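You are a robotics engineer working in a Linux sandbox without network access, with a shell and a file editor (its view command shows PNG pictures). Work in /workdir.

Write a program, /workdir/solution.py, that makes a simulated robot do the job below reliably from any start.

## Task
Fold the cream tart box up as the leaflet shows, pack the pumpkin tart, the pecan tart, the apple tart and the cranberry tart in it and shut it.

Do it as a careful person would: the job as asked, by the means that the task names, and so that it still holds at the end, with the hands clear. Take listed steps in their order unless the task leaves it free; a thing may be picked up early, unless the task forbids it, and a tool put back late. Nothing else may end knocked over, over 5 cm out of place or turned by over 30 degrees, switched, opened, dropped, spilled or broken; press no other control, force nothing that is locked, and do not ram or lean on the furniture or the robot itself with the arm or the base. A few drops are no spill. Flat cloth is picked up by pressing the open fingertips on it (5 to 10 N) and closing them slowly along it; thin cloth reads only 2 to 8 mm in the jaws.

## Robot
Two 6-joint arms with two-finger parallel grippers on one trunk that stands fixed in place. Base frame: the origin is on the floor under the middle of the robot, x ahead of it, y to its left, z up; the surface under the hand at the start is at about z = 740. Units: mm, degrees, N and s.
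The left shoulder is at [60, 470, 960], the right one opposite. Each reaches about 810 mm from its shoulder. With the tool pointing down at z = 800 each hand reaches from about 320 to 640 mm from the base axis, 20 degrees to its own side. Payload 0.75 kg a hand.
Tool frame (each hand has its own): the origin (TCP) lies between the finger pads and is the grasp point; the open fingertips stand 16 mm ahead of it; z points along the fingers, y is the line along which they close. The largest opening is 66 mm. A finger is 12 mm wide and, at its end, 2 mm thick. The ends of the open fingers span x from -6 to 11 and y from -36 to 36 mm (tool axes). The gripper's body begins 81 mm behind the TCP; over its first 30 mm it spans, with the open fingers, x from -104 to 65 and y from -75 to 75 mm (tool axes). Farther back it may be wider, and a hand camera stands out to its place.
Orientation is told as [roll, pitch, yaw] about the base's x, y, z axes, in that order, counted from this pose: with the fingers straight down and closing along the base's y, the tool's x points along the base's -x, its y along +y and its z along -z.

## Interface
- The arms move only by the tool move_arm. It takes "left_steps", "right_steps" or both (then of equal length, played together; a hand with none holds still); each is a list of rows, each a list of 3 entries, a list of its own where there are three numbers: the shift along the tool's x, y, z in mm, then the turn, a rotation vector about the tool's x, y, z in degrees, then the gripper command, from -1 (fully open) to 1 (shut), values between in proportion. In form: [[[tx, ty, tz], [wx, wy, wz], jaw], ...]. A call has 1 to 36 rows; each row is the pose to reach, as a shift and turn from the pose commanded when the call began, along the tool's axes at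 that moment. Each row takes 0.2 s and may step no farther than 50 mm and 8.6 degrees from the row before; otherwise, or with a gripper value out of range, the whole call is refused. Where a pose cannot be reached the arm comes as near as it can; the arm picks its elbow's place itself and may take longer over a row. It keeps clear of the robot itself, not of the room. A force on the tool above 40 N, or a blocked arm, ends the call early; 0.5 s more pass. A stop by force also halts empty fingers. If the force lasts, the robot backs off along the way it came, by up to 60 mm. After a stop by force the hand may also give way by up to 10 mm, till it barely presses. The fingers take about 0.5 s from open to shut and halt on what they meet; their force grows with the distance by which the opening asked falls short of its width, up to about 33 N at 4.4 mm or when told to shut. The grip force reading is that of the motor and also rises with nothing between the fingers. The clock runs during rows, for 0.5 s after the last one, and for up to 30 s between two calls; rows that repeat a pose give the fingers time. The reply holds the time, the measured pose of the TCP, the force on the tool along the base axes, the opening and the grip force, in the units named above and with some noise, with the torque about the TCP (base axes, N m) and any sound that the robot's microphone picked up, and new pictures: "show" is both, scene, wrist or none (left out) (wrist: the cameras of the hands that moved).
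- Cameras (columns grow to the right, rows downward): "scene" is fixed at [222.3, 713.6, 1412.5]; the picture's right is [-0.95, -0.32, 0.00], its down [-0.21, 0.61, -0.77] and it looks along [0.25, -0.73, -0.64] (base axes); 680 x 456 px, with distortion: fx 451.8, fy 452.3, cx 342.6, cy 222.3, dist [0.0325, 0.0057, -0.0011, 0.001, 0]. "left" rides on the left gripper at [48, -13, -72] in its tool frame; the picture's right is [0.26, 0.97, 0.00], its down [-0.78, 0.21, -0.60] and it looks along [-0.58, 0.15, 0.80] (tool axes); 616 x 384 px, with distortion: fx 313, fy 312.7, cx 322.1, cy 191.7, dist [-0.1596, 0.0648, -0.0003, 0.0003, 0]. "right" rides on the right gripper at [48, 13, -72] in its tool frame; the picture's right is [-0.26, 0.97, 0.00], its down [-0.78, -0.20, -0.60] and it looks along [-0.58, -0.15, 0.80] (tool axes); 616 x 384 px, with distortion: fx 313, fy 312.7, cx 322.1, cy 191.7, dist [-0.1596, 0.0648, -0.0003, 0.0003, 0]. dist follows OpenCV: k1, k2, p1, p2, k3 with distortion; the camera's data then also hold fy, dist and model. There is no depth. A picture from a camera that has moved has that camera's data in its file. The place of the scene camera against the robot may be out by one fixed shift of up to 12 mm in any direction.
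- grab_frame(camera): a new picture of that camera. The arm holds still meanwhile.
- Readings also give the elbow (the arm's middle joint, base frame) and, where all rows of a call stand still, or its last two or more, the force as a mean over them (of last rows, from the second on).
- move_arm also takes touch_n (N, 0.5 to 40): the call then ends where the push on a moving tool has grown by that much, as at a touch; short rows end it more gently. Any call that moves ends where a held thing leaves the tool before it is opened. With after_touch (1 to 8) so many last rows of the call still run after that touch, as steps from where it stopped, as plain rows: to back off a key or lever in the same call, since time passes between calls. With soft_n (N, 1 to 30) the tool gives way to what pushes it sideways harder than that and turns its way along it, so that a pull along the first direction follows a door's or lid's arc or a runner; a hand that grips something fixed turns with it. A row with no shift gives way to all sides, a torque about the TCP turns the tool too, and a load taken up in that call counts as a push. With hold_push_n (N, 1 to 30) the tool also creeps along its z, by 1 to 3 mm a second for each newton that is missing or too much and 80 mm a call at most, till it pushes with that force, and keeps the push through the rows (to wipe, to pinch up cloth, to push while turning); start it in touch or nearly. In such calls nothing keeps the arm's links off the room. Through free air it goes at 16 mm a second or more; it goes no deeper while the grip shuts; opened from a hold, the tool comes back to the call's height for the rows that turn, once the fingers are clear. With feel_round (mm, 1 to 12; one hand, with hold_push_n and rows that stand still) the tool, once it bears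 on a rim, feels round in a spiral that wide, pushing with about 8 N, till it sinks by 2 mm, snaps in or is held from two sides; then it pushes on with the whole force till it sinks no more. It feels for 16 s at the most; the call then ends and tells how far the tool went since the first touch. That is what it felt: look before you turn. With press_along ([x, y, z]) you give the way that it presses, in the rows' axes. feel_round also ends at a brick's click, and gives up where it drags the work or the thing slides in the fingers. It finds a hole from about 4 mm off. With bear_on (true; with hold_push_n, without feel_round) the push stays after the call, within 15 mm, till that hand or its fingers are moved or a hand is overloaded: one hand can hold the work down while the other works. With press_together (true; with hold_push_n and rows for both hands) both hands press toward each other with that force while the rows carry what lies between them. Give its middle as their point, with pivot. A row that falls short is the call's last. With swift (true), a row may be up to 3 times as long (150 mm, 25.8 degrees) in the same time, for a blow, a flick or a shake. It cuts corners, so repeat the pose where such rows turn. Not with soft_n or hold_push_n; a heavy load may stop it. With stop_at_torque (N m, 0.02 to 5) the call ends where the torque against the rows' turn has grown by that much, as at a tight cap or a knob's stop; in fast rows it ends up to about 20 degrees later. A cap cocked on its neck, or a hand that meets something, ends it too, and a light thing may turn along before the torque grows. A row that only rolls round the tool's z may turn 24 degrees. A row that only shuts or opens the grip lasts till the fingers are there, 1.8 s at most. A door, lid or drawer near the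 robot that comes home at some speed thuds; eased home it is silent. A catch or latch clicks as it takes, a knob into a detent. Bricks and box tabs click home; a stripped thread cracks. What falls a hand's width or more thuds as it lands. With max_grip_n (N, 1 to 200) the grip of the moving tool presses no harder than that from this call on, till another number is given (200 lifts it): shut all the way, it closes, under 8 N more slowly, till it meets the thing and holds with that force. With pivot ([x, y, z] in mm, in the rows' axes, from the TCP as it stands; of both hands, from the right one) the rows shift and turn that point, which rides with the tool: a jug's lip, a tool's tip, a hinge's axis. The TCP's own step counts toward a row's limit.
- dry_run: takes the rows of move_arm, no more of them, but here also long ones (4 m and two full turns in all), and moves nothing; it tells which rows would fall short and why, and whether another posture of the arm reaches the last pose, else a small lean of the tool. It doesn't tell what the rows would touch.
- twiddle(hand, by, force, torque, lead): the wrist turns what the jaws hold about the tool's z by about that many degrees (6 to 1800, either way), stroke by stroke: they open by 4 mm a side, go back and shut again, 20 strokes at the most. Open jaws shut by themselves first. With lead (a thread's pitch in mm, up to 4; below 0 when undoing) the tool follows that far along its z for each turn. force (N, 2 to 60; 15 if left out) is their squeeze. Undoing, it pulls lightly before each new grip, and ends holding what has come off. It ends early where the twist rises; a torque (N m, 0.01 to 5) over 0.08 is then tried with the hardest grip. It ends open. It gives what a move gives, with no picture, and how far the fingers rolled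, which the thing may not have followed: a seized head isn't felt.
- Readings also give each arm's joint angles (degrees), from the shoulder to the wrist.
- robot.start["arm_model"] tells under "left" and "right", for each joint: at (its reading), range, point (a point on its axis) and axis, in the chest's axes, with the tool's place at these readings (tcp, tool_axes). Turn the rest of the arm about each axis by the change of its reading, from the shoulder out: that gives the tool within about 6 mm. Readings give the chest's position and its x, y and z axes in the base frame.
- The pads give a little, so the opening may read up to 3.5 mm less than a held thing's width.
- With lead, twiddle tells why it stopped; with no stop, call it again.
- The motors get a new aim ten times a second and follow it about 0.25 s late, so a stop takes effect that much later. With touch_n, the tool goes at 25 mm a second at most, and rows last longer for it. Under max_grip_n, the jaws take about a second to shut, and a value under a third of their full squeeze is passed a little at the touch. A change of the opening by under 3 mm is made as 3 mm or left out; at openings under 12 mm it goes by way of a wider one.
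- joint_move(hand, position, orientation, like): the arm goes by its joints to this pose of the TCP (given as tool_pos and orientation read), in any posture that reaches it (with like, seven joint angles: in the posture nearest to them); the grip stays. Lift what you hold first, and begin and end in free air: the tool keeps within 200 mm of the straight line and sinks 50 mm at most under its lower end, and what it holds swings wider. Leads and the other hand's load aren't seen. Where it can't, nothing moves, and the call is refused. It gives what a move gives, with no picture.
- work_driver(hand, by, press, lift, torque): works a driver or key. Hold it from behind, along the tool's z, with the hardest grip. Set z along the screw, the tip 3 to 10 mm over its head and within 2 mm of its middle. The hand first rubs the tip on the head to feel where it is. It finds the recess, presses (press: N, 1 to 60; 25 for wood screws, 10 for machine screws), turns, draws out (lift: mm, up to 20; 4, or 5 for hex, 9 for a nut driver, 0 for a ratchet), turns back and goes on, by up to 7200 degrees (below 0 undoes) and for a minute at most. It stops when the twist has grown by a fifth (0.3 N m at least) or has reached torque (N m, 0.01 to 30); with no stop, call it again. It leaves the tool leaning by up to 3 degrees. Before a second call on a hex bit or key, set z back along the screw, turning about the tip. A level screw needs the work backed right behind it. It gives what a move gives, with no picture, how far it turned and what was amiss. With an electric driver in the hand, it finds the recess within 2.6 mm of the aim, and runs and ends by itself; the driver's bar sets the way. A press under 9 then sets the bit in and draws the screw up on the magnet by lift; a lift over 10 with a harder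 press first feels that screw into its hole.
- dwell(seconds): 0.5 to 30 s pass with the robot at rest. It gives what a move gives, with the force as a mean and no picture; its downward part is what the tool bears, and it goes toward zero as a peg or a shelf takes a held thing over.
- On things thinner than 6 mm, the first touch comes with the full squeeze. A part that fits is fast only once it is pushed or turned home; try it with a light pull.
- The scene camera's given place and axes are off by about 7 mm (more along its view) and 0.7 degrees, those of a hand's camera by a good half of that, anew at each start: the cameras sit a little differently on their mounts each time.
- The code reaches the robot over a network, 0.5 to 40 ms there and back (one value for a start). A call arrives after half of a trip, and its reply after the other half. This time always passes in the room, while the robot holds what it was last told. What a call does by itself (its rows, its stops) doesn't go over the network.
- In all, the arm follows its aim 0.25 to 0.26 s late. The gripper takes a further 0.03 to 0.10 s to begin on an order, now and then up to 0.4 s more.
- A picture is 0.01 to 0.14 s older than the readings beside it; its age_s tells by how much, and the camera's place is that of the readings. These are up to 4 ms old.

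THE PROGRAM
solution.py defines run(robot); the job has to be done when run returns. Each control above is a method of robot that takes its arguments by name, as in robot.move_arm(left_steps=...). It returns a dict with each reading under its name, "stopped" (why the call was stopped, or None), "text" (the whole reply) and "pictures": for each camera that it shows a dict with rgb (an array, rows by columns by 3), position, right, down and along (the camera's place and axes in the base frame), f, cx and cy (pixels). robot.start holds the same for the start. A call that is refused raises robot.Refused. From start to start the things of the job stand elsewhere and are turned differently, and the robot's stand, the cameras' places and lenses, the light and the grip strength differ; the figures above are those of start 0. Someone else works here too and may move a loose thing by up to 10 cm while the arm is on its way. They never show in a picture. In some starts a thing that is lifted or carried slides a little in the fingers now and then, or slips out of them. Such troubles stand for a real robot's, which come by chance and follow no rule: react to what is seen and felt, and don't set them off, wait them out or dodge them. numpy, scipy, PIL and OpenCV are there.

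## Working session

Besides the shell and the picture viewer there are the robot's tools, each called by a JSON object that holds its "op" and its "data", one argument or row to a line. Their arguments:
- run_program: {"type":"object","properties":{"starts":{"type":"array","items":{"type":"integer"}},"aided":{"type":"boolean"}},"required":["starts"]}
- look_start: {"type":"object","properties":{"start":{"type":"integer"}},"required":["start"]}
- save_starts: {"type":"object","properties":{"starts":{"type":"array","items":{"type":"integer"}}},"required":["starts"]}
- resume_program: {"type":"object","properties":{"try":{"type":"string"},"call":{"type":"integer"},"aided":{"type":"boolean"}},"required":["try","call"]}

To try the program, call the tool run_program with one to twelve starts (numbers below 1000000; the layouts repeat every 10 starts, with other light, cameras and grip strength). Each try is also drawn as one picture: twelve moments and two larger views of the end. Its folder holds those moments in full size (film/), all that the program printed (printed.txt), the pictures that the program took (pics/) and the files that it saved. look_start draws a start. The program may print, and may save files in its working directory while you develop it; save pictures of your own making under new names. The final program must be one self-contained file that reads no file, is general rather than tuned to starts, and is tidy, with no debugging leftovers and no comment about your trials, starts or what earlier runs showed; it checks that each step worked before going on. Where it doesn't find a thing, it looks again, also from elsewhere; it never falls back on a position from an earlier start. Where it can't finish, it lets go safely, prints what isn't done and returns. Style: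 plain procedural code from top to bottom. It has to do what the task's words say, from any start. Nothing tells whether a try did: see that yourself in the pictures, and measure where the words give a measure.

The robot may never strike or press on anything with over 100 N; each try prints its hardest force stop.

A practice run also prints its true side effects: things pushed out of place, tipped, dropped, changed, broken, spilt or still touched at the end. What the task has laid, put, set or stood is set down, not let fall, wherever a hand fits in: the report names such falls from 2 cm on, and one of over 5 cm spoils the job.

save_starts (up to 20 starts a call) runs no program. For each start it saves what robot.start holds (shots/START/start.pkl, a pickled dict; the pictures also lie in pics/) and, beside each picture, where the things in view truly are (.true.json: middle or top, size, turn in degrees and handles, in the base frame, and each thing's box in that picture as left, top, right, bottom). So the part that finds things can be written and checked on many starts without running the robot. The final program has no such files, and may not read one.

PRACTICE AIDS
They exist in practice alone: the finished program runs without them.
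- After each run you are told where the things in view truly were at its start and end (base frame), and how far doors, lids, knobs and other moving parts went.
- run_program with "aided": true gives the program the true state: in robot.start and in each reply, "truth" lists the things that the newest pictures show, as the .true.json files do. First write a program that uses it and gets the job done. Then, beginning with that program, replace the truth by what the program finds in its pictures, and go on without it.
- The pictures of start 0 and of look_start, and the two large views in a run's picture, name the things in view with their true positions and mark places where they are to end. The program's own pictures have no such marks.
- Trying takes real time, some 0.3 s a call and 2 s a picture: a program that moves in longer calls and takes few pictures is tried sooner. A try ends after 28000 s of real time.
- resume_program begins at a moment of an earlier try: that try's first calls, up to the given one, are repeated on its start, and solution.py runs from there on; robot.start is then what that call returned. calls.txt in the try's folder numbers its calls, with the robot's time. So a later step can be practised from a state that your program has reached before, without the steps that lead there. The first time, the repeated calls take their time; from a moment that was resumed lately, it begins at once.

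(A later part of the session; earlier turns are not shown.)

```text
truly, at the start (base frame, mm): cream tart box middle [424.0, 103.0, 741.0], turned 24.0 degrees; pumpkin tart middle [367.0, -231.0, 762.0], turned -102.0 degrees; cream tart box inside top [423.0, 105.0, 743.0], turned 24.0 degrees; pecan tart middle [349.0, -315.0, 762.0], turned -62.0 degrees; apple tart middle [461.0, -252.0, 762.0], turned -22.0 degrees; cranberry tart middle [442.0, -336.0, 762.0], turned 18.0 degrees; serving board middle [405.0, -283.0, 746.0], turned -102.0 degrees; cream tart box left side middle [326.0, 59.0, 741.0], turned to -0.0 degrees (shut 90.0, open 0.0); cream tart box left front ear middle [371.0, -39.0, 741.0], turned to -0.0 degrees (shut 90.0, open 0.0); cream tart box front wall middle [468.0, 5.0, 741.0], turned to -0.0 degrees (shut 90.0, open 0.0); cream tart box wall top middle [480.0, -21.0, 741.0], turned to -0.0 degrees (shut 90.0, open 0.0); cream tart box left back ear middle [282.0, 156.0, 741.0], turned to 0.0 degrees (shut 90.0, open 0.0); cream tart box inner wall middle [492.0, -47.0, 741.0], turned to -0.0 degrees (shut 90.0, open 0.0); cream tart box back wall middle [379.0, 201.0, 741.0], turned to -0.0 degrees (shut 90.0, open 0.0); cream tart box right side middle [521.0, 147.0, 741.0], turned to -0.0 degrees (shut 90.0, open 0.0); cream tart box right front ear middle [566.0, 50.0, 741.0], turned to -0.0 degrees (shut 90.0, open 0.0)
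truly, at the end (base frame, mm): cream tart box middle [373.0, -56.0, 741.0], turned 7.0 degrees; serving board middle [405.0, -283.0, 746.0], turned -102.0 degrees; cream tart box wall top middle [382.0, -134.0, 793.0], turned to 88.5 degrees (shut 90.0, open 0.0); cream tart box left front ear middle [330.0, -140.0, 767.0], turned to 89.6 degrees (shut 90.0, open 0.0); cream tart box lid flap middle [381.0, -126.0, 781.0], turned to 89.8 degrees (shut 90.0, open 0.0); cream tart box front wall middle [383.0, -138.0, 767.0], turned to 89.4 degrees (shut 90.0, open 0.0); cream tart box left lid wing middle [297.0, -62.0, 778.0], turned to 93.0 degrees (shut 90.0, open 0.0); cream tart box lid middle [372.0, -49.0, 797.0], turned to 89.1 degrees (shut 90.0, open 0.0); cream tart box left side middle [292.0, -66.0, 767.0], turned to 89.6 degrees (shut 90.0, open 0.0); cream tart box right lid wing middle [450.0, -44.0, 778.0], turned to 88.0 degrees (shut 90.0, open 0.0); cream tart box back wall middle [364.0, 26.0, 767.0], turned to 87.3 degrees (shut 90.0, open 0.0); cream tart box right side middle [454.0, -47.0, 767.0], turned to 89.5 degrees (shut 90.0, open 0.0)
truly, parts that move: cream tart box left side turns from 90 (shut) to 0 (open) degrees: -0 at the start, -0 to 157.4 on the way, 89.6 at the end; cream tart box left front ear turns from 90 (shut) to 0 (open) degrees: -0 at the start, -67.3 to 154.4 on the way, 89.6 at the end; cream tart box front wall turns from 90 (shut) to 0 (open) degrees: -0 at the start, -0.1 to 90.5 on the way, 89.4 at the end; cream tart box wall top turns from 90 (shut) to 0 (open) degrees: -0 at the start, -0 to 92.1 on the way, 88.5 at the end; cream tart box left back ear turns from 90 (shut) to 0 (open) degrees: 0 at the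 start, -67.3 to 158.2 on the way, 89.4 at the end; cream tart box inner wall turns from 90 (shut) to 0 (open) degrees: -0 at the start, -0.1 to 109 on the way, 90.7 at the end; cream tart box back wall turns from 90 (shut) to 0 (open) degrees: -0 at the start, -1.8 to 90.5 on the way, 87.3 at the end; cream tart box right side turns from 90 (shut) to 0 (open) degrees: -0 at the start, -0 to 159.4 on the way, 89.5 at the end

start 64: the program ran to its end; ended at 1658 s after 1048 calls; force stops 0; side effects: none; picture: runs/090_start64/film.png
truly, at the start (base frame, mm): cream tart box middle [465.0, 39.0, 741.0], turned 0.0 degrees; pumpkin tart middle [363.0, -298.0, 762.0], turned -77.0 degrees; cream tart box inside top [465.0, 40.0, 743.0], turned 0.0 degrees; pecan tart middle [382.0, -382.0, 762.0], turned -37.0 degrees; apple tart middle [457.0, -277.0, 762.0], turned 3.0 degrees; cranberry tart middle [476.0, -361.0, 762.0], turned 43.0 degrees; cream tart box left side middle [357.0, 40.0, 741.0], turned to -0.0 degrees (shut 90.0, open 0.0); cream tart box left front ear middle [357.0, -68.0, 741.0], turned to -0.0 degrees (shut 90.0, open 0.0); cream tart box left back ear middle [358.0, 146.0, 741.0], turned to 0.0 degrees (shut 90.0, open 0.0); cream tart box front wall middle [464.0, -69.0, 741.0], turned to -0.0 degrees (shut 90.0, open 0.0); cream tart box wall top middle [463.0, -97.0, 741.0], turned to -0.0 degrees (shut 90.0, open 0.0); cream tart box back wall middle [465.0, 146.0, 741.0], turned to -0.0 degrees (shut 90.0, open 0.0); cream tart box inner wall middle [463.0, -126.0, 741.0], turned to -0.0 degrees (shut 90.0, open 0.0); cream tart box right side middle [572.0, 38.0, 741.0], turned to -0.0 degrees (shut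 90.0, open 0.0); serving board middle [420.0, -329.0, 746.0], turned -77.0 degrees; cream tart box left lid wing middle [370.0, 252.0, 741.0], turned to 0.0 degrees (shut 90.0, open 0.0)
truly, at the end (base frame, mm): cream tart box middle [378.0, -53.0, 741.0], turned 6.0 degrees; serving board middle [420.0, -329.0, 746.0], turned -77.0 degrees; cream tart box wall top middle [386.0, -131.0, 792.0], turned to 91.1 degrees (shut 90.0, open 0.0); cream tart box front wall middle [387.0, -134.0, 767.0], turned to 89.4 degrees (shut 90.0, open 0.0); cream tart box inner wall middle [386.0, -127.0, 767.0], turned to 88.1 degrees (shut 90.0, open 0.0); cream tart box lid flap middle [385.0, -123.0, 770.0], turned to 86.9 degrees (shut 90.0, open 0.0); cream tart box lid middle [377.0, -46.0, 792.0], turned to 92.9 degrees (shut 90.0, open 0.0); cream tart box left lid wing middle [302.0, -57.0, 772.0], turned to 92.9 degrees (shut 90.0, open 0.0); cream tart box left side middle [297.0, -62.0, 767.0], turned to 91.2 degrees (shut 90.0, open 0.0); cream tart box back wall middle [369.0, 29.0, 767.0], turned to 87.6 degrees (shut 90.0, open 0.0); cream tart box right lid wing middle [455.0, -41.0, 772.0], turned to 88.1 degrees (shut 90.0, open 0.0); cream tart box right side middle [459.0, -44.0, 767.0], turned to 90.1 degrees (shut 90.0, open 0.0); cream tart box right back ear middle [422.0, 30.0, 767.0], turned to 90.1 degrees (shut 90.0, open 0.0)
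truly, parts that move: cream tart box left side turns from 90 (shut) to 0 (open) degrees: -0 at the start, -0 to 159.3 on the way, 91.2 at the end; cream tart box left front ear turns from 90 (shut) to 0 (open) degrees: -0 at the start, -73.3 to 161.4 on the way, 89.6 at the end; cream tart box left back ear turns from 90 (shut) to 0 (open) degrees: 0 at the start, -73.3 to 160.7 on the way, 90.6 at the end; cream tart box front wall turns from 90 (shut) to 0 (open) degrees: -0 at the start, -1 to 90.5 on the way, 89.4 at the end; cream tart box wall top turns from 90 (shut) to 0 (open) degrees: -0 at the start, -0 to 98.5 on the way, 91.1 at the end; cream tart box back wall turns from 90 (shut) to 0 (open) degrees: -0 at the start, -0.3 to 90.5 on the way, 87.6 at the end; cream tart box inner wall turns from 90 (shut) to 0 (open) degrees: -0 at the start, -0.1 to 109 on the way, 88.1 at the end; cream tart box right side turns from 90 (shut) to 0 (open) degrees: -0 at the start, -0 to 159.1 on the way, 90.1 at the end

start 65: the program ran to its end; ended at 1739 s after 1162 calls; force stops 1, the hardest at 40 N; side effects: none; picture: runs/090_start65/film.png
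truly, at the start (base frame, mm): cream tart box middle [314.0, 139.0, 741.0], turned 15.0 degrees; pumpkin tart middle [510.0, -91.0, 762.0], turned -43.0 degrees; cream tart box inside top [314.0, 140.0, 743.0], turned 15.0 degrees; pecan tart middle [573.0, -149.0, 762.0], turned -3.0 degrees; apple tart middle [575.0, -20.0, 762.0], turned 37.0 degrees; cranberry tart middle [638.0, -78.0, 762.0], turned 77.0 degrees; cream tart box right side middle [417.0, 167.0, 741.0], turned to -0.0 degrees (shut 90.0, open 0.0); cream tart box front wall middle [342.0, 35.0, 741.0], turned to -0.0 degrees (shut 90.0, open 0.0); cream tart box back wall middle [286.0, 242.0, 741.0], turned to -0.0 degrees (shut 90.0, open 0.0); cream tart box left side middle [211.0, 110.0, 741.0], turned to -0.0 degrees (shut 90.0, open 0.0); cream tart box wall top middle [350.0, 7.0, 741.0], turned to -0.0 degrees (shut 90.0, open 0.0); cream tart box right front ear middle [446.0, 63.0, 741.0], turned to -0.0 degrees (shut 90.0, open 0.0); cream tart box right back ear middle [389.0, 270.0, 741.0], turned to 0.0 degrees (shut 90.0, open 0.0); cream tart box left front ear middle [239.0, 7.0, 741.0], turned to -0.0 degrees (shut 90.0, open 0.0); cream tart box left back ear middle [183.0, 213.0, 741.0], turned to 0.0 degrees (shut 90.0, open 0.0); cream tart box inner wall middle [358.0, -20.0, 741.0], turned to 0.0 degrees (shut 90.0, open 0.0)
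truly, at the end (base frame, mm): pumpkin tart middle [349.0, -19.0, 753.0], turned -103.0 degrees; box leaflet middle [606.0, 402.0, 873.0], turned -57.0 degrees; cream tart box back wall middle [348.0, 99.0, 767.0], turned to 87.6 degrees (shut 90.0, open 0.0); cream tart box wall top middle [396.0, -56.0, 792.0], turned to 92.0 degrees (shut 90.0, open 0.0); cream tart box front wall middle [397.0, -59.0, 767.0], turned to 89.5 degrees (shut 90.0, open 0.0); cream tart box lid middle [371.0, 26.0, 793.0], turned to 92.4 degrees (shut 90.0, open 0.0); cream tart box inner wall middle [395.0, -52.0, 767.0], turned to 87.2 degrees (shut 90.0, open 0.0); cream tart box lid flap middle [393.0, -48.0, 772.0], turned to 87.3 degrees (shut 90.0, open 0.0); cream tart box right lid wing middle [444.0, 45.0, 773.0], turned to 94.1 degrees (shut 90.0, open 0.0); cream tart box right side middle [450.0, 43.0, 767.0], turned to 90.5 degrees (shut 90.0, open 0.0); cream tart box left lid wing middle [299.0, 1.0, 773.0], turned to 93.3 degrees (shut 90.0, open 0.0); cream tart box left side middle [295.0, -4.0, 767.0], turned to 90.9 degrees (shut 90.0, open 0.0)
truly, parts that move: cream tart box right side turns from 90 (shut) to 0 (open) degrees: -0 at the start, -0 to 159 on the way, 90.5 at the end; cream tart box front wall turns from 90 (shut) to 0 (open) degrees: -0 at the start, -0.1 to 90 on the way, 89.5 at the end; cream tart box back wall turns from 90 (shut) to 0 (open) degrees: -0 at the start, -1 to 90.5 on the way, 87.6 at the end; cream tart box left side turns from 90 (shut) to 0 (open) degrees: -0 at the start, -0 to 157.8 on the way, 90.9 at the end; cream tart box wall top turns from 90 (shut) to 0 (open) degrees: -0 at the start, -0 to 99.7 on the way, 92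 at the end; cream tart box right front ear turns from 90 (shut) to 0 (open) degrees: -0 at the start, -72.5 to 156.2 on the way, 89.6 at the end; cream tart box right back ear turns from 90 (shut) to 0 (open) degrees: 0 at the start, -72.4 to 158.7 on the way, 89.9 at the end; cream tart box left front ear turns from 90 (shut) to 0 (open) degrees: -0 at the start, -68.5 to 156.2 on the way, 89.6 at the end

start 66: the program ran to its end; ended at 1692 s after 1130 calls; force stops 1, the hardest at 40 N; side effects: none; picture: runs/090_start66/film.png
truly, at the start (base frame, mm): cream tart box middle [419.0, 138.0, 741.0], turned 62.0 degrees; pumpkin tart middle [526.0, -133.0, 762.0], turned -38.0 degrees; cream tart box inside top [418.0, 139.0, 743.0], turned 62.0 degrees; pecan tart middle [594.0, -185.0, 762.0], turned 2.0 degrees; apple tart middle [585.0, -57.0, 762.0], turned 42.0 degrees; cranberry tart middle [653.0, -109.0, 762.0], turned 82.0 degrees; cream tart box left back ear middle [275.0, 94.0, 741.0], turned to 0.0 degrees (shut 90.0, open 0.0); cream tart box back wall middle [325.0, 188.0, 741.0], turned to -0.0 degrees (shut 90.0, open 0.0); cream tart box left side middle [369.0, 43.0, 741.0], turned to -0.0 degrees (shut 90.0, open 0.0); cream tart box left lid wing middle [186.0, 152.0, 741.0], turned to 0.0 degrees (shut 90.0, open 0.0); cream tart box lid middle [234.0, 236.0, 741.0], turned to 0.0 degrees (shut 90.0, open 0.0); cream tart box right back ear middle [375.0, 283.0, 741.0], turned to 0.0 degrees (shut 90.0, open 0.0); cream tart box left front ear middle [464.0, -7.0, 741.0], turned to -0.0 degrees (shut 90.0, open 0.0); cream tart box right side middle [470.0, 233.0, 741.0], turned to -0.0 degrees (shut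 90.0, open 0.0); cream tart box front wall middle [514.0, 88.0, 741.0], turned to -0.0 degrees (shut 90.0, open 0.0); cream tart box wall top middle [539.0, 74.0, 741.0], turned to -0.0 degrees (shut 90.0, open 0.0)
truly, at the end (base frame, mm): cream tart box middle [385.0, -7.0, 741.0], turned 18.0 degrees; box leaflet middle [607.0, 453.0, 873.0], turned -49.0 degrees; cream tart box wall top middle [409.0, -81.0, 792.0], turned to 94.5 degrees (shut 90.0, open 0.0); cream tart box front wall middle [410.0, -84.0, 767.0], turned to 89.5 degrees (shut 90.0, open 0.0); cream tart box back wall middle [359.0, 72.0, 767.0], turned to 87.6 degrees (shut 90.0, open 0.0); cream tart box inner wall middle [408.0, -78.0, 767.0], turned to 84.7 degrees (shut 90.0, open 0.0); cream tart box lid flap middle [406.0, -73.0, 769.0], turned to 86.4 degrees (shut 90.0, open 0.0); cream tart box left side middle [307.0, -32.0, 767.0], turned to 90.3 degrees (shut 90.0, open 0.0); cream tart box left lid wing middle [311.0, -26.0, 772.0], turned to 93.6 degrees (shut 90.0, open 0.0); cream tart box lid middle [382.0, 0.0, 791.0], turned to 93.3 degrees (shut 90.0, open 0.0); cream tart box right lid wing middle [455.0, 21.0, 772.0], turned to 94.9 degrees (shut 90.0, open 0.0); cream tart box right side middle [462.0, 19.0, 767.0], turned to 90.2 degrees (shut 90.0, open 0.0); serving board middle [590.0, -121.0, 746.0], turned -38.0 degrees
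truly, parts that move: cream tart box left back ear turns from 90 (shut) to 0 (open) degrees: 0 at the start, -71 to 156.6 on the way, 89.5 at the end; cream tart box back wall turns from 90 (shut) to 0 (open) degrees: -0 at the start, -1.4 to 90.5 on the way, 87.6 at the end; cream tart box left side turns from 90 (shut) to 0 (open) degrees: -0 at the start, -0 to 158.6 on the way, 90.3 at the end; cream tart box left lid wing turns from 90 (shut) to 0 (open) degrees: 0 at the start, 0 to 157.5 on the way, 93.6 at the end; cream tart box lid turns from 90 (shut) to 0 (open) degrees: 0 at the start, -0.7 to 93.3 on the way, 93.3 at the end; cream tart box right back ear turns from 90 (shut) to 0 (open) degrees: 0 at the start, -75.6 to 158.5 on the way, 89.5 at the end; cream tart box left front ear turns from 90 (shut) to 0 (open) degrees: -0 at the start, -71 to 152.9 on the way, 89.6 at the end; cream tart box right side turns from 90 (shut) to 0 (open) degrees: -0 at the start, -0 to 160 on the way, 90.2 at the end

start 67: the program ran to its end; ended at 1511 s after 960 calls; force stops 0; side effects: none; picture: runs/090_start67/film.png
truly, at the start (base frame, mm): cream tart box middle [403.0, 24.0, 741.0], turned -10.0 degrees; pumpkin tart middle [439.0, -222.0, 762.0], turned -102.0 degrees; cream tart box inside top [404.0, 25.0, 743.0], turned -10.0 degrees; pecan tart middle [421.0, -306.0, 762.0], turned -62.0 degrees; apple tart middle [533.0, -242.0, 762.0], turned -22.0 degrees; cranberry tart middle [515.0, -326.0, 762.0], turned 18.0 degrees; serving board middle [477.0, -274.0, 746.0], turned -102.0 degrees; cream tart box inner wall middle [376.0, -139.0, 741.0], turned to -0.0 degrees (shut 90.0, open 0.0); cream tart box left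 side middle [298.0, 42.0, 741.0], turned to -0.0 degrees (shut 90.0, open 0.0); cream tart box wall top middle [380.0, -110.0, 741.0], turned to -0.0 degrees (shut 90.0, open 0.0); cream tart box left back ear middle [316.0, 147.0, 741.0], turned to 0.0 degrees (shut 90.0, open 0.0); cream tart box left front ear middle [280.0, -64.0, 741.0], turned to -0.0 degrees (shut 90.0, open 0.0); cream tart box back wall middle [421.0, 130.0, 741.0], turned to -0.0 degrees (shut 90.0, open 0.0); cream tart box front wall middle [385.0, -82.0, 741.0], turned to -0.0 degrees (shut 90.0, open 0.0); cream tart box right side middle [509.0, 6.0, 741.0], turned to -0.0 degrees (shut 90.0, open 0.0); cream tart box right front ear middle [491.0, -100.0, 741.0], turned to -0.0 degrees (shut 90.0, open 0.0)
truly, at the end (base frame, mm): serving board middle [477.0, -274.0, 746.0], turned -102.0 degrees; cream tart box wall top middle [351.0, -102.0, 792.0], turned to 94.9 degrees (shut 90.0, open 0.0); cream tart box front wall middle [350.0, -105.0, 767.0], turned to 89.5 degrees (shut 90.0, open 0.0); cream tart box inner wall middle [352.0, -98.0, 767.0], turned to 84.3 degrees (shut 90.0, open 0.0); cream tart box lid flap middle [353.0, -95.0, 765.0], turned to 86.5 degrees (shut 90.0, open 0.0); cream tart box lid middle [377.0, -22.0, 789.0], turned to 93.5 degrees (shut 90.0, open 0.0); cream tart box back wall middle [402.0, 50.0, 767.0], turned to 89.0 degrees (shut 90.0, open 0.0); cream tart box right side middle [453.0, -53.0, 767.0], turned to 89.8 degrees (shut 90.0, open 0.0); cream tart box left lid wing middle [303.0, 0.0, 769.0], turned to 88.0 degrees (shut 90.0, open 0.0); cream tart box left side middle [298.0, -2.0, 767.0], turned to 89.8 degrees (shut 90.0,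 open 0.0)
truly, parts that move: cream tart box inner wall turns from 90 (shut) to 0 (open) degrees: -0 at the start, -0.2 to 107.9 on the way, 84.3 at the end; cream tart box left side turns from 90 (shut) to 0 (open) degrees: -0 at the start, -0 to 158.7 on the way, 89.8 at the end; cream tart box wall top turns from 90 (shut) to 0 (open) degrees: -0 at the start, -0 to 107.6 on the way, 94.9 at the end; cream tart box left back ear turns from 90 (shut) to 0 (open) degrees: 0 at the start, -71.6 to 159.3 on the way, 90.8 at the end; cream tart box left front ear turns from 90 (shut) to 0 (open) degrees: -0 at the start, -71.6 to 158.7 on the way, 89.6 at the end; cream tart box back wall turns from 90 (shut) to 0 (open) degrees: -0 at the start, -1.7 to 90.5 on the way, 89 at the end; cream tart box front wall turns from 90 (shut) to 0 (open) degrees: -0 at the start, -0.8 to 90.5 on the way, 89.5 at the end; cream tart box right side turns from 90 (shut) to 0 (open) degrees: -0 at the start, -0 to 159.5 on the way, 89.8 at the end

start 68: the program ran to its end; ended at 1715 s after 1115 calls; force stops 0; side effects: none; picture: runs/090_start68/film.png
truly, at the start (base frame, mm): cream tart box middle [424.0, 155.0, 741.0], turned 68.0 degrees; pumpkin tart middle [530.0, -94.0, 762.0], turned -49.0 degrees; cream tart box inside top [422.0, 155.0, 743.0], turned 68.0 degrees; pecan tart middle [587.0, -159.0, 762.0], turned -9.0 degrees; apple tart middle [602.0, -31.0, 762.0], turned 31.0 degrees; cranberry tart middle [659.0, -95.0, 762.0], turned 71.0 degrees; cream tart box left back ear middle [284.0, 97.0, 741.0], turned to 0.0 degrees (shut 90.0, open 0.0); cream tart box left side middle [383.0, 56.0, 741.0], turned to -0.0 degrees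 (shut 90.0, open 0.0); cream tart box back wall middle [324.0, 196.0, 741.0], turned to -0.0 degrees (shut 90.0, open 0.0); cream tart box left lid wing middle [190.0, 147.0, 741.0], turned to 0.0 degrees (shut 90.0, open 0.0); cream tart box lid middle [230.0, 235.0, 741.0], turned to 0.0 degrees (shut 90.0, open 0.0); cream tart box left front ear middle [482.0, 15.0, 741.0], turned to -0.0 degrees (shut 90.0, open 0.0); cream tart box right back ear middle [366.0, 294.0, 741.0], turned to 0.0 degrees (shut 90.0, open 0.0); cream tart box front wall middle [523.0, 114.0, 741.0], turned to -0.0 degrees (shut 90.0, open 0.0); cream tart box right side middle [465.0, 254.0, 741.0], turned to -0.0 degrees (shut 90.0, open 0.0); cream tart box wall top middle [549.0, 102.0, 741.0], turned to -0.0 degrees (shut 90.0, open 0.0)
truly, at the end (base frame, mm): cream tart box middle [394.0, 43.0, 741.0], turned 14.0 degrees; cream tart box back wall middle [374.0, 123.0, 767.0], turned to 87.7 degrees (shut 90.0, open 0.0); cream tart box left back ear middle [324.0, 105.0, 767.0], turned to 90.4 degrees (shut 90.0, open 0.0); box leaflet middle [626.0, 359.0, 873.0], turned -55.0 degrees; cream tart box lid middle [392.0, 50.0, 791.0], turned to 93.4 degrees (shut 90.0, open 0.0); cream tart box wall top middle [413.0, -33.0, 792.0], turned to 92.2 degrees (shut 90.0, open 0.0); cream tart box right lid wing middle [467.0, 65.0, 771.0], turned to 93.9 degrees (shut 90.0, open 0.0); cream tart box left lid wing middle [319.0, 28.0, 771.0], turned to 92.3 degrees (shut 90.0, open 0.0); cream tart box right side middle [473.0, 63.0, 767.0], turned to 89.6 degrees (shut 90.0, open 0.0); cream tart box front wall middle [414.0, -37.0, 767.0], turned to 89.5 degrees (shut 90.0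, open 0.0); cream tart box left side middle [315.0, 23.0, 767.0], turned to 89.6 degrees (shut 90.0, open 0.0); cream tart box inner wall middle [413.0, -30.0, 767.0], turned to 87.0 degrees (shut 90.0, open 0.0); cream tart box lid flap middle [411.0, -25.0, 769.0], turned to 86.4 degrees (shut 90.0, open 0.0)
truly, parts that move: cream tart box left back ear turns from 90 (shut) to 0 (open) degrees: 0 at the start, -55.9 to 161.9 on the way, 90.4 at the end; cream tart box left side turns from 90 (shut) to 0 (open) degrees: -0 at the start, -0 to 153.9 on the way, 89.6 at the end; cream tart box back wall turns from 90 (shut) to 0 (open) degrees: -0 at the start, -0.7 to 90.6 on the way, 87.7 at the end; cream tart box left lid wing turns from 90 (shut) to 0 (open) degrees: 0 at the start, 0 to 154.3 on the way, 92.3 at the end; cream tart box lid turns from 90 (shut) to 0 (open) degrees: 0 at the start, -0.2 to 93.5 on the way, 93.4 at the end; cream tart box left front ear turns from 90 (shut) to 0 (open) degrees: -0 at the start, -55.9 to 155.4 on the way, 89.6 at the end; cream tart box right back ear turns from 90 (shut) to 0 (open) degrees: 0 at the start, -73.6 to 160.9 on the way, 90.3 at the end; cream tart box front wall turns from 90 (shut) to 0 (open) degrees: -0 at the start, -0 to 91.5 on the way, 89.5 at the end

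start 69: the program ran to its end; ended at 1594 s after 1058 calls; force stops 1, the hardest at 40 N; side effects: none; picture: runs/090_start69/film.png
truly, at the start (base frame, mm): cream tart box middle [448.0, 56.0, 741.0], turned 19.0 degrees; pumpkin tart middle [365.0, -245.0, 762.0], turned -96.0 degrees; cream tart box inside top [447.0, 57.0, 743.0], turned 19.0 degrees; pecan tart middle [356.0, -330.0, 762.0], turned -56.0 degrees; apple tart middle [460.0, -255.0, 762.0], turned -16.0 degrees; cranberry tart middle [451.0, -340.0, 762.0], turned 24.0 degrees; serving board middle [408.0, -292.0, 746.0], turned -96.0 degrees; cream tart box left side middle [347.0, 20.0, 741.0], turned to -0.0 degrees (shut 90.0, open 0.0); cream tart box left front ear middle [383.0, -81.0, 741.0], turned to -0.0 degrees (shut 90.0, open 0.0); cream tart box left back ear middle [311.0, 121.0, 741.0], turned to 0.0 degrees (shut 90.0, open 0.0); cream tart box front wall middle [483.0, -46.0, 741.0], turned to -0.0 degrees (shut 90.0, open 0.0); cream tart box back wall middle [412.0, 157.0, 741.0], turned to -0.0 degrees (shut 90.0, open 0.0); cream tart box wall top middle [493.0, -73.0, 741.0], turned to -0.0 degrees (shut 90.0, open 0.0); cream tart box left lid wing middle [286.0, 224.0, 741.0], turned to 0.0 degrees (shut 90.0, open 0.0); cream tart box inner wall middle [502.0, -100.0, 741.0], turned to -0.0 degrees (shut 90.0, open 0.0); cream tart box lid middle [378.0, 253.0, 741.0], turned to 0.0 degrees (shut 90.0, open 0.0)
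truly, at the end (base frame, mm): cream tart box middle [356.0, -59.0, 741.0], turned 6.0 degrees; serving board middle [408.0, -292.0, 746.0], turned -96.0 degrees; cream tart box wall top middle [365.0, -137.0, 792.0], turned to 94.0 degrees (shut 90.0, open 0.0); cream tart box left front ear middle [313.0, -143.0, 766.0], turned to 89.6 degrees (shut 90.0, open 0.0); cream tart box front wall middle [365.0, -140.0, 767.0], turned to 89.5 degrees (shut 90.0, open 0.0); cream tart box lid flap middle [364.0, -129.0, 775.0], turned to 88.4 degrees (shut 90.0, open 0.0); cream tart box inner wall middle [364.0, -133.0, 767.0], turned to 85.1 degrees (shut 90.0, open 0.0); cream tart box lid middle [355.0, -52.0, 794.0], turned to 91.1 degrees (shut 90.0, open 0.0); cream tart box left lid wing middle [280.0, -64.0, 775.0], turned to 93.3 degrees (shut 90.0, open 0.0); cream tart box left side middle [276.0, -68.0, 767.0], turned to 91.2 degrees (shut 90.0, open 0.0); cream tart box right lid wing middle [431.0, -47.0, 775.0], turned to 94.0 degrees (shut 90.0, open 0.0); cream tart box right side middle [437.0, -50.0, 767.0], turned to 91.4 degrees (shut 90.0, open 0.0); cream tart box back wall middle [347.0, 23.0, 767.0], turned to 87.4 degrees (shut 90.0, open 0.0)
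truly, parts that move: cream tart box left side turns from 90 (shut) to 0 (open) degrees: -0 at the start, -0 to 159.3 on the way, 91.2 at the end; cream tart box left front ear turns from 90 (shut) to 0 (open) degrees: -0 at the start, -73.3 to 154.6 on the way, 89.6 at the end; cream tart box left back ear turns from 90 (shut) to 0 (open) degrees: 0 at the start, -73.3 to 158.4 on the way, 89.8 at the end; cream tart box front wall turns from 90 (shut) to 0 (open) degrees: -0 at the start, -0.1 to 90.5 on the way, 89.5 at the end; cream tart box back wall turns from 90 (shut) to 0 (open) degrees: -0 at the start, -1.7 to 90.5 on the way, 87.4 at the end; cream tart box wall top turns from 90 (shut) to 0 (open) degrees: -0 at the start, -0 to 97.9 on the way, 94 at the end; cream tart box left lid wing turns from 90 (shut) to 0 (open) degrees: 0 at the start, 0 to 157.5 on the way, 93.3 at the end; cream tart box inner wall turns from 90 (shut) to 0 (open) degrees: -0 at the start, -0 to 109.6 on the way, 85.1 at the end

start 78: the program ran to its end; ended at 1641 s after 1054 calls; force stops 0; side effects: none; picture: runs/090_start78/film.png
truly, at the start (base frame, mm): cream tart box middle [424.0, 154.0, 741.0], turned 67.0 degrees; pumpkin tart middle [530.0, -94.0, 762.0], turned -49.0 degrees; cream tart box inside top [422.0, 155.0, 743.0], turned 67.0 degrees; pecan tart middle [587.0, -159.0, 762.0], turned -9.0 degrees; apple tart middle [602.0, -31.0, 762.0], turned 31.0 degrees; cranberry tart middle [659.0, -95.0, 762.0], turned 71.0 degrees; cream tart box left back ear middle [284.0, 96.0, 741.0], turned to 0.0 degrees (shut 90.0, open 0.0); cream tart box back wall middle [325.0, 195.0, 741.0], turned to -0.0 degrees (shut 90.0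, open 0.0); cream tart box left side middle [383.0, 55.0, 741.0], turned to -0.0 degrees (shut 90.0, open 0.0); cream tart box left lid wing middle [190.0, 147.0, 741.0], turned to 0.0 degrees (shut 90.0, open 0.0); cream tart box lid middle [230.0, 235.0, 741.0], turned to 0.0 degrees (shut 90.0, open 0.0); cream tart box right back ear middle [366.0, 294.0, 741.0], turned to 0.0 degrees (shut 90.0, open 0.0); cream tart box right side middle [465.0, 253.0, 741.0], turned to -0.0 degrees (shut 90.0, open 0.0); cream tart box left front ear middle [482.0, 14.0, 741.0], turned to -0.0 degrees (shut 90.0, open 0.0); serving board middle [595.0, -95.0, 746.0], turned -49.0 degrees; cream tart box right lid wing middle [264.0, 325.0, 741.0], turned to 0.0 degrees (shut 90.0, open 0.0)
truly, at the end (base frame, mm): cream tart box middle [391.0, 17.0, 742.0], turned 2.0 degrees; cream tart box left back ear middle [336.0, 93.0, 767.0], turned to 90.0 degrees (shut 90.0, open 0.0); box leaflet middle [626.0, 359.0, 873.0], turned -55.0 degrees; cream tart box back wall middle [388.0, 99.0, 767.0], turned to 87.6 degrees (shut 90.0, open 0.0); cream tart box wall top middle [394.0, -62.0, 792.0], turned to 95.0 degrees (shut 90.0, open 0.0); cream tart box front wall middle [394.0, -65.0, 767.0], turned to 89.5 degrees (shut 90.0, open 0.0); cream tart box inner wall middle [394.0, -58.0, 767.0], turned to 84.2 degrees (shut 90.0, open 0.0); cream tart box lid flap middle [394.0, -53.0, 769.0], turned to 86.5 degrees (shut 90.0, open 0.0); cream tart box lid middle [391.0, 24.0, 791.0], turned to 93.2 degrees (shut 90.0, open 0.0); cream tart box left lid wing middle [315.0, 18.0, 772.0], turned to 93.5 degrees (shut 90.0, open 0.0); cream tart box left side middle [310.0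, 14.0, 767.0], turned to 90.6 degrees (shut 90.0, open 0.0); cream tart box right lid wing middle [469.0, 24.0, 772.0], turned to 88.1 degrees (shut 90.0, open 0.0); cream tart box right side middle [473.0, 20.0, 767.0], turned to 90.1 degrees (shut 90.0, open 0.0)
truly, parts that move: cream tart box left back ear turns from 90 (shut) to 0 (open) degrees: 0 at the start, -68.8 to 163.5 on the way, 90 at the end; cream tart box back wall turns from 90 (shut) to 0 (open) degrees: -0 at the start, -0.5 to 90.5 on the way, 87.6 at the end; cream tart box left side turns from 90 (shut) to 0 (open) degrees: -0 at the start, -0 to 157.9 on the way, 90.6 at the end; cream tart box left lid wing turns from 90 (shut) to 0 (open) degrees: 0 at the start, 0 to 157.6 on the way, 93.5 at the end; cream tart box lid turns from 90 (shut) to 0 (open) degrees: 0 at the start, -0.3 to 93.2 on the way, 93.2 at the end; cream tart box right back ear turns from 90 (shut) to 0 (open) degrees: 0 at the start, -74.5 to 160.3 on the way, 90 at the end; cream tart box right side turns from 90 (shut) to 0 (open) degrees: -0 at the start, -0 to 159.7 on the way, 90.1 at the end; cream tart box left front ear turns from 90 (shut) to 0 (open) degrees: -0 at the start, -68.8 to 155.7 on the way, 89.6 at the end

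start 73: the program ran to its end; ended at 1554 s after 1025 calls; force stops 1, the hardest at 40 N; side effects: none; picture: runs/090_start73/film.png
truly, at the start (base frame, mm): cream tart box middle [424.0, 103.0, 741.0], turned 24.0 degrees; pumpkin tart middle [367.0, -231.0, 762.0], turned -102.0 degrees; cream tart box inside top [423.0, 105.0, 743.0], turned 24.0 degrees; pecan tart middle [349.0, -315.0, 762.0], turned -62.0 degrees; apple tart middle [461.0, -252.0, 762.0], turned -22.0 degrees; cranberry tart middle [443.0, -336.0, 762.0], turned 18.0 degrees; serving board middle [405.0, -283.0, 746.0], turned -102.0 degrees; cream tart box left side middle [326.0, 59.0, 741.0], turned to -0.0 degrees (shut 90.0, open 0.0); cream tart box left front ear middle [371.0, -39.0, 741.0], turned to -0.0 degrees (shut 90.0, open 0.0); cream tart box left back ear middle [282.0, 156.0, 741.0], turned to 0.0 degrees (shut 90.0, open 0.0); cream tart box front wall middle [468.0, 5.0, 741.0], turned to -0.0 degrees (shut 90.0, open 0.0); cream tart box back wall middle [379.0, 201.0, 741.0], turned to -0.0 degrees (shut 90.0, open 0.0); cream tart box wall top middle [480.0, -21.0, 741.0], turned to -0.0 degrees (shut 90.0, open 0.0); cream tart box inner wall middle [492.0, -47.0, 741.0], turned to -0.0 degrees (shut 90.0, open 0.0); cream tart box left lid wing middle [248.0, 256.0, 741.0], turned to 0.0 degrees (shut 90.0, open 0.0); cream tart box right side middle [521.0, 148.0, 741.0], turned to -0.0 degrees (shut 90.0, open 0.0)
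truly, at the end (base frame, mm): cream tart box middle [377.0, -54.0, 741.0], turned 7.0 degrees; serving board middle [405.0, -283.0, 746.0], turned -102.0 degrees; cream tart box wall top middle [386.0, -132.0, 792.0], turned to 94.8 degrees (shut 90.0, open 0.0); cream tart box front wall middle [386.0, -136.0, 767.0], turned to 89.5 degrees (shut 90.0, open 0.0); cream tart box lid flap middle [385.0, -124.0, 773.0], turned to 87.6 degrees (shut 90.0, open 0.0); cream tart box inner wall middle [385.0, -128.0, 767.0], turned to 84.4 degrees (shut 90.0, open 0.0); cream tart box lid middle [376.0, -47.0, 793.0], turned to 92.0 degrees (shut 90.0, open 0.0); cream tart box left lid wing middle [301.0, -59.0, 773.0], turned to 93.2 degrees (shut 90.0, open 0.0); cream tart box left side middle [296.0, -64.0, 767.0], turned to 91.5 degrees (shut 90.0, open 0.0); cream tart box back wall middle [367.0, 28.0, 767.0], turned to 87.5 degrees (shut 90.0, open 0.0); cream tart box right side middle [457.0, -45.0, 767.0], turned to 91.5 degrees (shut 90.0, open 0.0)
truly, parts that move: cream tart box left side turns from 90 (shut) to 0 (open) degrees: -0 at the start, -0 to 158.2 on the way, 91.5 at the end; cream tart box left front ear turns from 90 (shut) to 0 (open) degrees: -0 at the start, -69.7 to 153.5 on the way, 89.6 at the end; cream tart box left back ear turns from 90 (shut) to 0 (open) degrees: 0 at the start, -69.7 to 160 on the way, 90.8 at the end; cream tart box front wall turns from 90 (shut) to 0 (open) degrees: -0 at the start, -0.2 to 91.2 on the way, 89.5 at the end; cream tart box back wall turns from 90 (shut) to 0 (open) degrees: -0 at the start, -1.6 to 90.5 on the way, 87.5 at the end; cream tart box wall top turns from 90 (shut) to 0 (open) degrees: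 -0 at the start, -0 to 100.8 on the way, 94.8 at the end; cream tart box inner wall turns from 90 (shut) to 0 (open) degrees: -0 at the start, -0 to 108 on the way, 84.4 at the end; cream tart box left lid wing turns from 90 (shut) to 0 (open) degrees: 0 at the start, 0 to 157.5 on the way, 93.2 at the end
```

```bash
cd /workdir; for r in runs/090*; do echo "== ${r:9} $(grep variant $r/out.txt) $(grep -c '^   hand' $r/out.txt) acts, $(grep -c -e carry -e drag $r/out.txt) moves; $(grep -e rolled -e clicks $r/out.txt | sed 's/\[[^]]*\]//; s/ n [0-9]*//; s/  */ /g' | tr '\n' ';' | cut -c1-200)"; grep -e Trying -e GIVING -e 'look failed' -e Trace -e Backing -e Error $r/out.txt | cut -c1-170; done; cat > t45.py <<'E'
import sys,glob,re
# repeated acts per step
for pre in sys.argv[1:]:
  for r in sorted(glob.glob(f'runs/{pre}*')):
    k=None; n={}
    for l in open(r+'/out.txt'):
        m=re.match(r'(\d+) \w',l)
        if m: k=int(m.group(1))
        if l.startswith('   hand'): n[k]=n.get(k,0)+1
    print(r[9:],{k:v for k,v in n.items() if v>1})
E
python t45.py 090
```

```text
== start60 variant 1 24 acts, 7 moves;  rolled FW 90 WT 98 IW 60; clicks 0; rolled FW 90 WT 79 IW 100; clicks 2;
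Trying to lift the left side: the left arm was stopped: stopped in row 3 (left hand): the force on the tool passed its limit at 40 N (the readings are from after the stop
   look failed
Trying to shut the lid: the lid jams.
Trying to shut the lid: the lid jams.
GIVING UP too many tries
== start61 variant 0 18 acts, 7 moves;  rolled FW 89 WT 87 IW 76 RS 89; clicks 2;DONE clicks 2;
== start62 variant 0 19 acts, 6 moves;  rolled FW 89 WT 84 IW 80 LS 89 RS 88; clicks 2;DONE clicks 2;
== start63 variant 0 18 acts, 4 moves;  rolled FW 89 WT 88 IW 73 LS 89 LFE 90 RS 89; clicks 2;DONE clicks 2;
Trying to lift the right side: the left arm was stopped: stopped in row 13 (left hand): the force on the tool passed its limit at 40 N (the readings are from after the st
== start64 variant 1 22 acts, 7 moves;  rolled FW 89 WT 97 IW 63; clicks 2;DONE clicks 2;
== start65 variant 1 22 acts, 9 moves;  rolled FW 89 WT 79 IW 86 RBE 86; clicks 2;DONE clicks 2;
Trying to lift the inner wall: the left arm was stopped: stopped in row 13 (left hand): the force on the tool passed its limit at 40 N (the readings are from after the st
Trying to pack the apple tart: the apple tart is not where it was.
== start66 variant 1 22 acts, 6 moves;  rolled FW 89 WT 98 IW 61 RBE 88; clicks 2;DONE clicks 2;
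Trying to lift the inner wall: the left arm was stopped: stopped in row 13 (left hand): the force on the tool passed its limit at 40 N (the readings are from after the st
Trying to pack the pumpkin tart: the pumpkin tart is not where it was.
Trying to pack the pumpkin tart: no hand reaches the apple tart.
== start67 variant 0 17 acts, 7 moves;  rolled FW 89 WT 95 IW 66 LS 90 LFE 90; clicks 0; rolled FW 89 WT 81 IW 86 LS 90 LFE 90; clicks 2;DONE clicks 2;
Trying to pack the pumpkin tart: the pumpkin tart is not where it was.
== start68 variant 0 21 acts, 10 moves;  rolled FW 89 WT 53 IW 101 LS 86 LFE 89 RS 86; clicks 2;DONE clicks 2;
Trying to fold the left lid wing: it found no way there; nothing moved.
== start69 variant 0 23 acts, 5 moves;  rolled FW 89 WT 98 IW 61; clicks 0; rolled FW 90 WT 80 IW 99; clicks 0;DONE clicks 2;
Trying to roll the inner wall in and lock it: the right arm was stopped: stopped in row 3 (left hand): the force on the tool passed its limit at 40 N (the readings are fr
Trying to fold the lid flap: the box is not where it was.
== start73 variant 0 22 acts, 4 moves;  rolled FW 89 WT 98 IW 61; clicks 2;DONE clicks 2;
Trying to roll the inner wall in and lock it: the right arm was stopped: stopped in row 2 (left hand): the force on the tool passed its limit at 40 N (the readings are fr
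== start78 variant 1 20 acts, 9 moves;  rolled FW 89 WT 97 IW 62; clicks 2;DONE clicks 2;
start60 {10: 2, 14: 2, 22: 4}
start61 {15: 2}
start62 {15: 2, 16: 2}
start63 {15: 2}
start64 {11: 3, 15: 2}
start65 {10: 2, 15: 2, 16: 2}
start66 {10: 2, 15: 2, 16: 2}
start67 {}
start68 {11: 2, 15: 3, 16: 2}
start69 {12: 4, 15: 2, 16: 2, 17: 2}
start73 {12: 4, 15: 2, 16: 2}
start78 {15: 2}
```

```bash
cd /workdir; sed -n '/^15 /,$p' runs/090_start60/out.txt | grep -v -e tarts | cut -c1-170; echo; sed -n '/^22 /,$p' runs/090_start63/out.txt | cut -c1-170
```

```text
15 fold the left lid wing n 712 t 1112
   hand left cost 0.0 clear 6 posture 0 n 712
      hold [ 0.4 -0.7  0.3] LF -38 LLW 158 n 727
      hold [-4.6  1.3 -1.7] BW 37 LF -35 LLW 157 n 731
   look 2 [377.7 -63.5   3.1] err [1.3 0.8 0.1] LF -1/2 LLW 87/86 n 744
16 fold the right lid wing n 744 t 1168
   carry [377.7 -63.5   3.1] [400. -50.  18.] n 744
   look 2 [402.7 -48.2  18. ] err [0.3 0.1 0. ]  n 763
   hand left cost 0.0 clear 6 posture 0 n 763
      hold [ 1.7 -0.1  0.1] L 6 LF -40 RLW 157 n 777
      hold [ 8.7 -3.1  3.1] L 6 LF -30 RLW 158 n 781
   look 4 [414.6 -52.3  23.7] err [ 0.1  0.  -0.2] RLW 89/89 n 803
17 fold the lid flap n 803 t 1262
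   carry [414.6 -52.3  23.7] [380. -50.  -6.] n 803
   look 4 [382.9 -48.8  -6.2] err [ 0.4  0.5 -0.2]  n 830
   hand left cost 6.0 clear 14 posture 0 n 830
      hold [-0.7 -0.6  0.2] LF 137 n 845
      hold [-0.7 -0.6  0.2] LF 137 n 849
   look 2 [380.4 -48.5  -6.1] err [-1.   0.8 -0.1] BW 24/22 LF 69/69 n 864
18 pack the pumpkin tart n 864 t 1356
   look 4 [381.9 -49.2  -5.9] err [0.4 0.1 0.2]  n 894
19 pack the pecan tart n 900 t 1412
   look 2 [381.7 -49.7  -5.8] err [ 0.2 -0.4  0.2]  n 921
20 pack the apple tart n 927 t 1454
   look 2 [381.6 -49.   -6. ] err [0.1 0.3 0. ]  n 948
21 pack the cranberry tart n 954 t 1493
   look 2 [381.1 -48.9  -5.9] err [-0.3  0.4  0.1]  n 974
22 shut the lid n 981 t 1531
   hand right cost 0.0 clear 12 posture 0 n 981
      hold [-2.1 -2.6 -0.2] WT 92 IW 87 L 25 n 994
      hold [ 15.9 -27.6   2.8] WT 94 IW 86 BW 76 L 51 LF 144 n 1018
   look failed
   look 4 [389.5 -75.8   1.7] err [ 0.  -0.5 -0.3] BW 17/16 L 43/44 LF 87/86 LLW 83/75! n 1057
   hand right cost 0.0 clear 18 posture 1 n 1057
      hold [ 0.7 -1.   0.8] WT 95 IW 86 L 68 LLW 75 RBE 100 n 1070
Trying to shut the lid: the lid jams.
   look 4 [390.5 -76.2   1.2] err [ 1.   0.1 -0.8] BW 26/25 LLW 75/75 n 1098
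   hand right cost 0.0 clear 16 posture 1 n 1098
      hold [ 1.8 -0.3 -0.3] WT 95 IW 85 L 67 n 1111
Trying to shut the lid: the lid jams.
   look 2 [390.8 -76.4   1.1] err [ 0.3 -0.1  0.1]  n 1132
   hand right cost 0.0 clear 15 posture 0 n 1132
      hold [-1.6 -2.4  0. ] WT 95 IW 84 L 65 n 1145
      hold [ 15.4 -11.4   2. ] WT 94 IW 85 BW 84 L 60 LF 135 LLW 46 n 1169
   look 4 [403.3 -72.2   0.8] err [-0.2  1.1 -0.2] BW 51/51 L 52/51 LLW 75/62! n 1192
GIVING UP too many tries
calls 1197 robot s 1883.2 real s 3609 cpu 238 16:36:41

22 shut the lid n 828 t 1264
   hand right cost 0.0 clear 9 posture 0 n 828
      hold [-0.8 -2.   0.8] BW 86 L 24 n 841
      hold [-0.8 -3.   0.8] BW 90 L 92 LF 88 n 865
   look 4 [377.2 -55.7   6.7] err [ 0.6 -0.2 -0.9] BW 88/87 L 90/89 LF 86/90 LBE 86/89 n 887
DONE clicks 2
calls 888 robot s 1356.9 real s 2336 cpu 157 16:36:32
```

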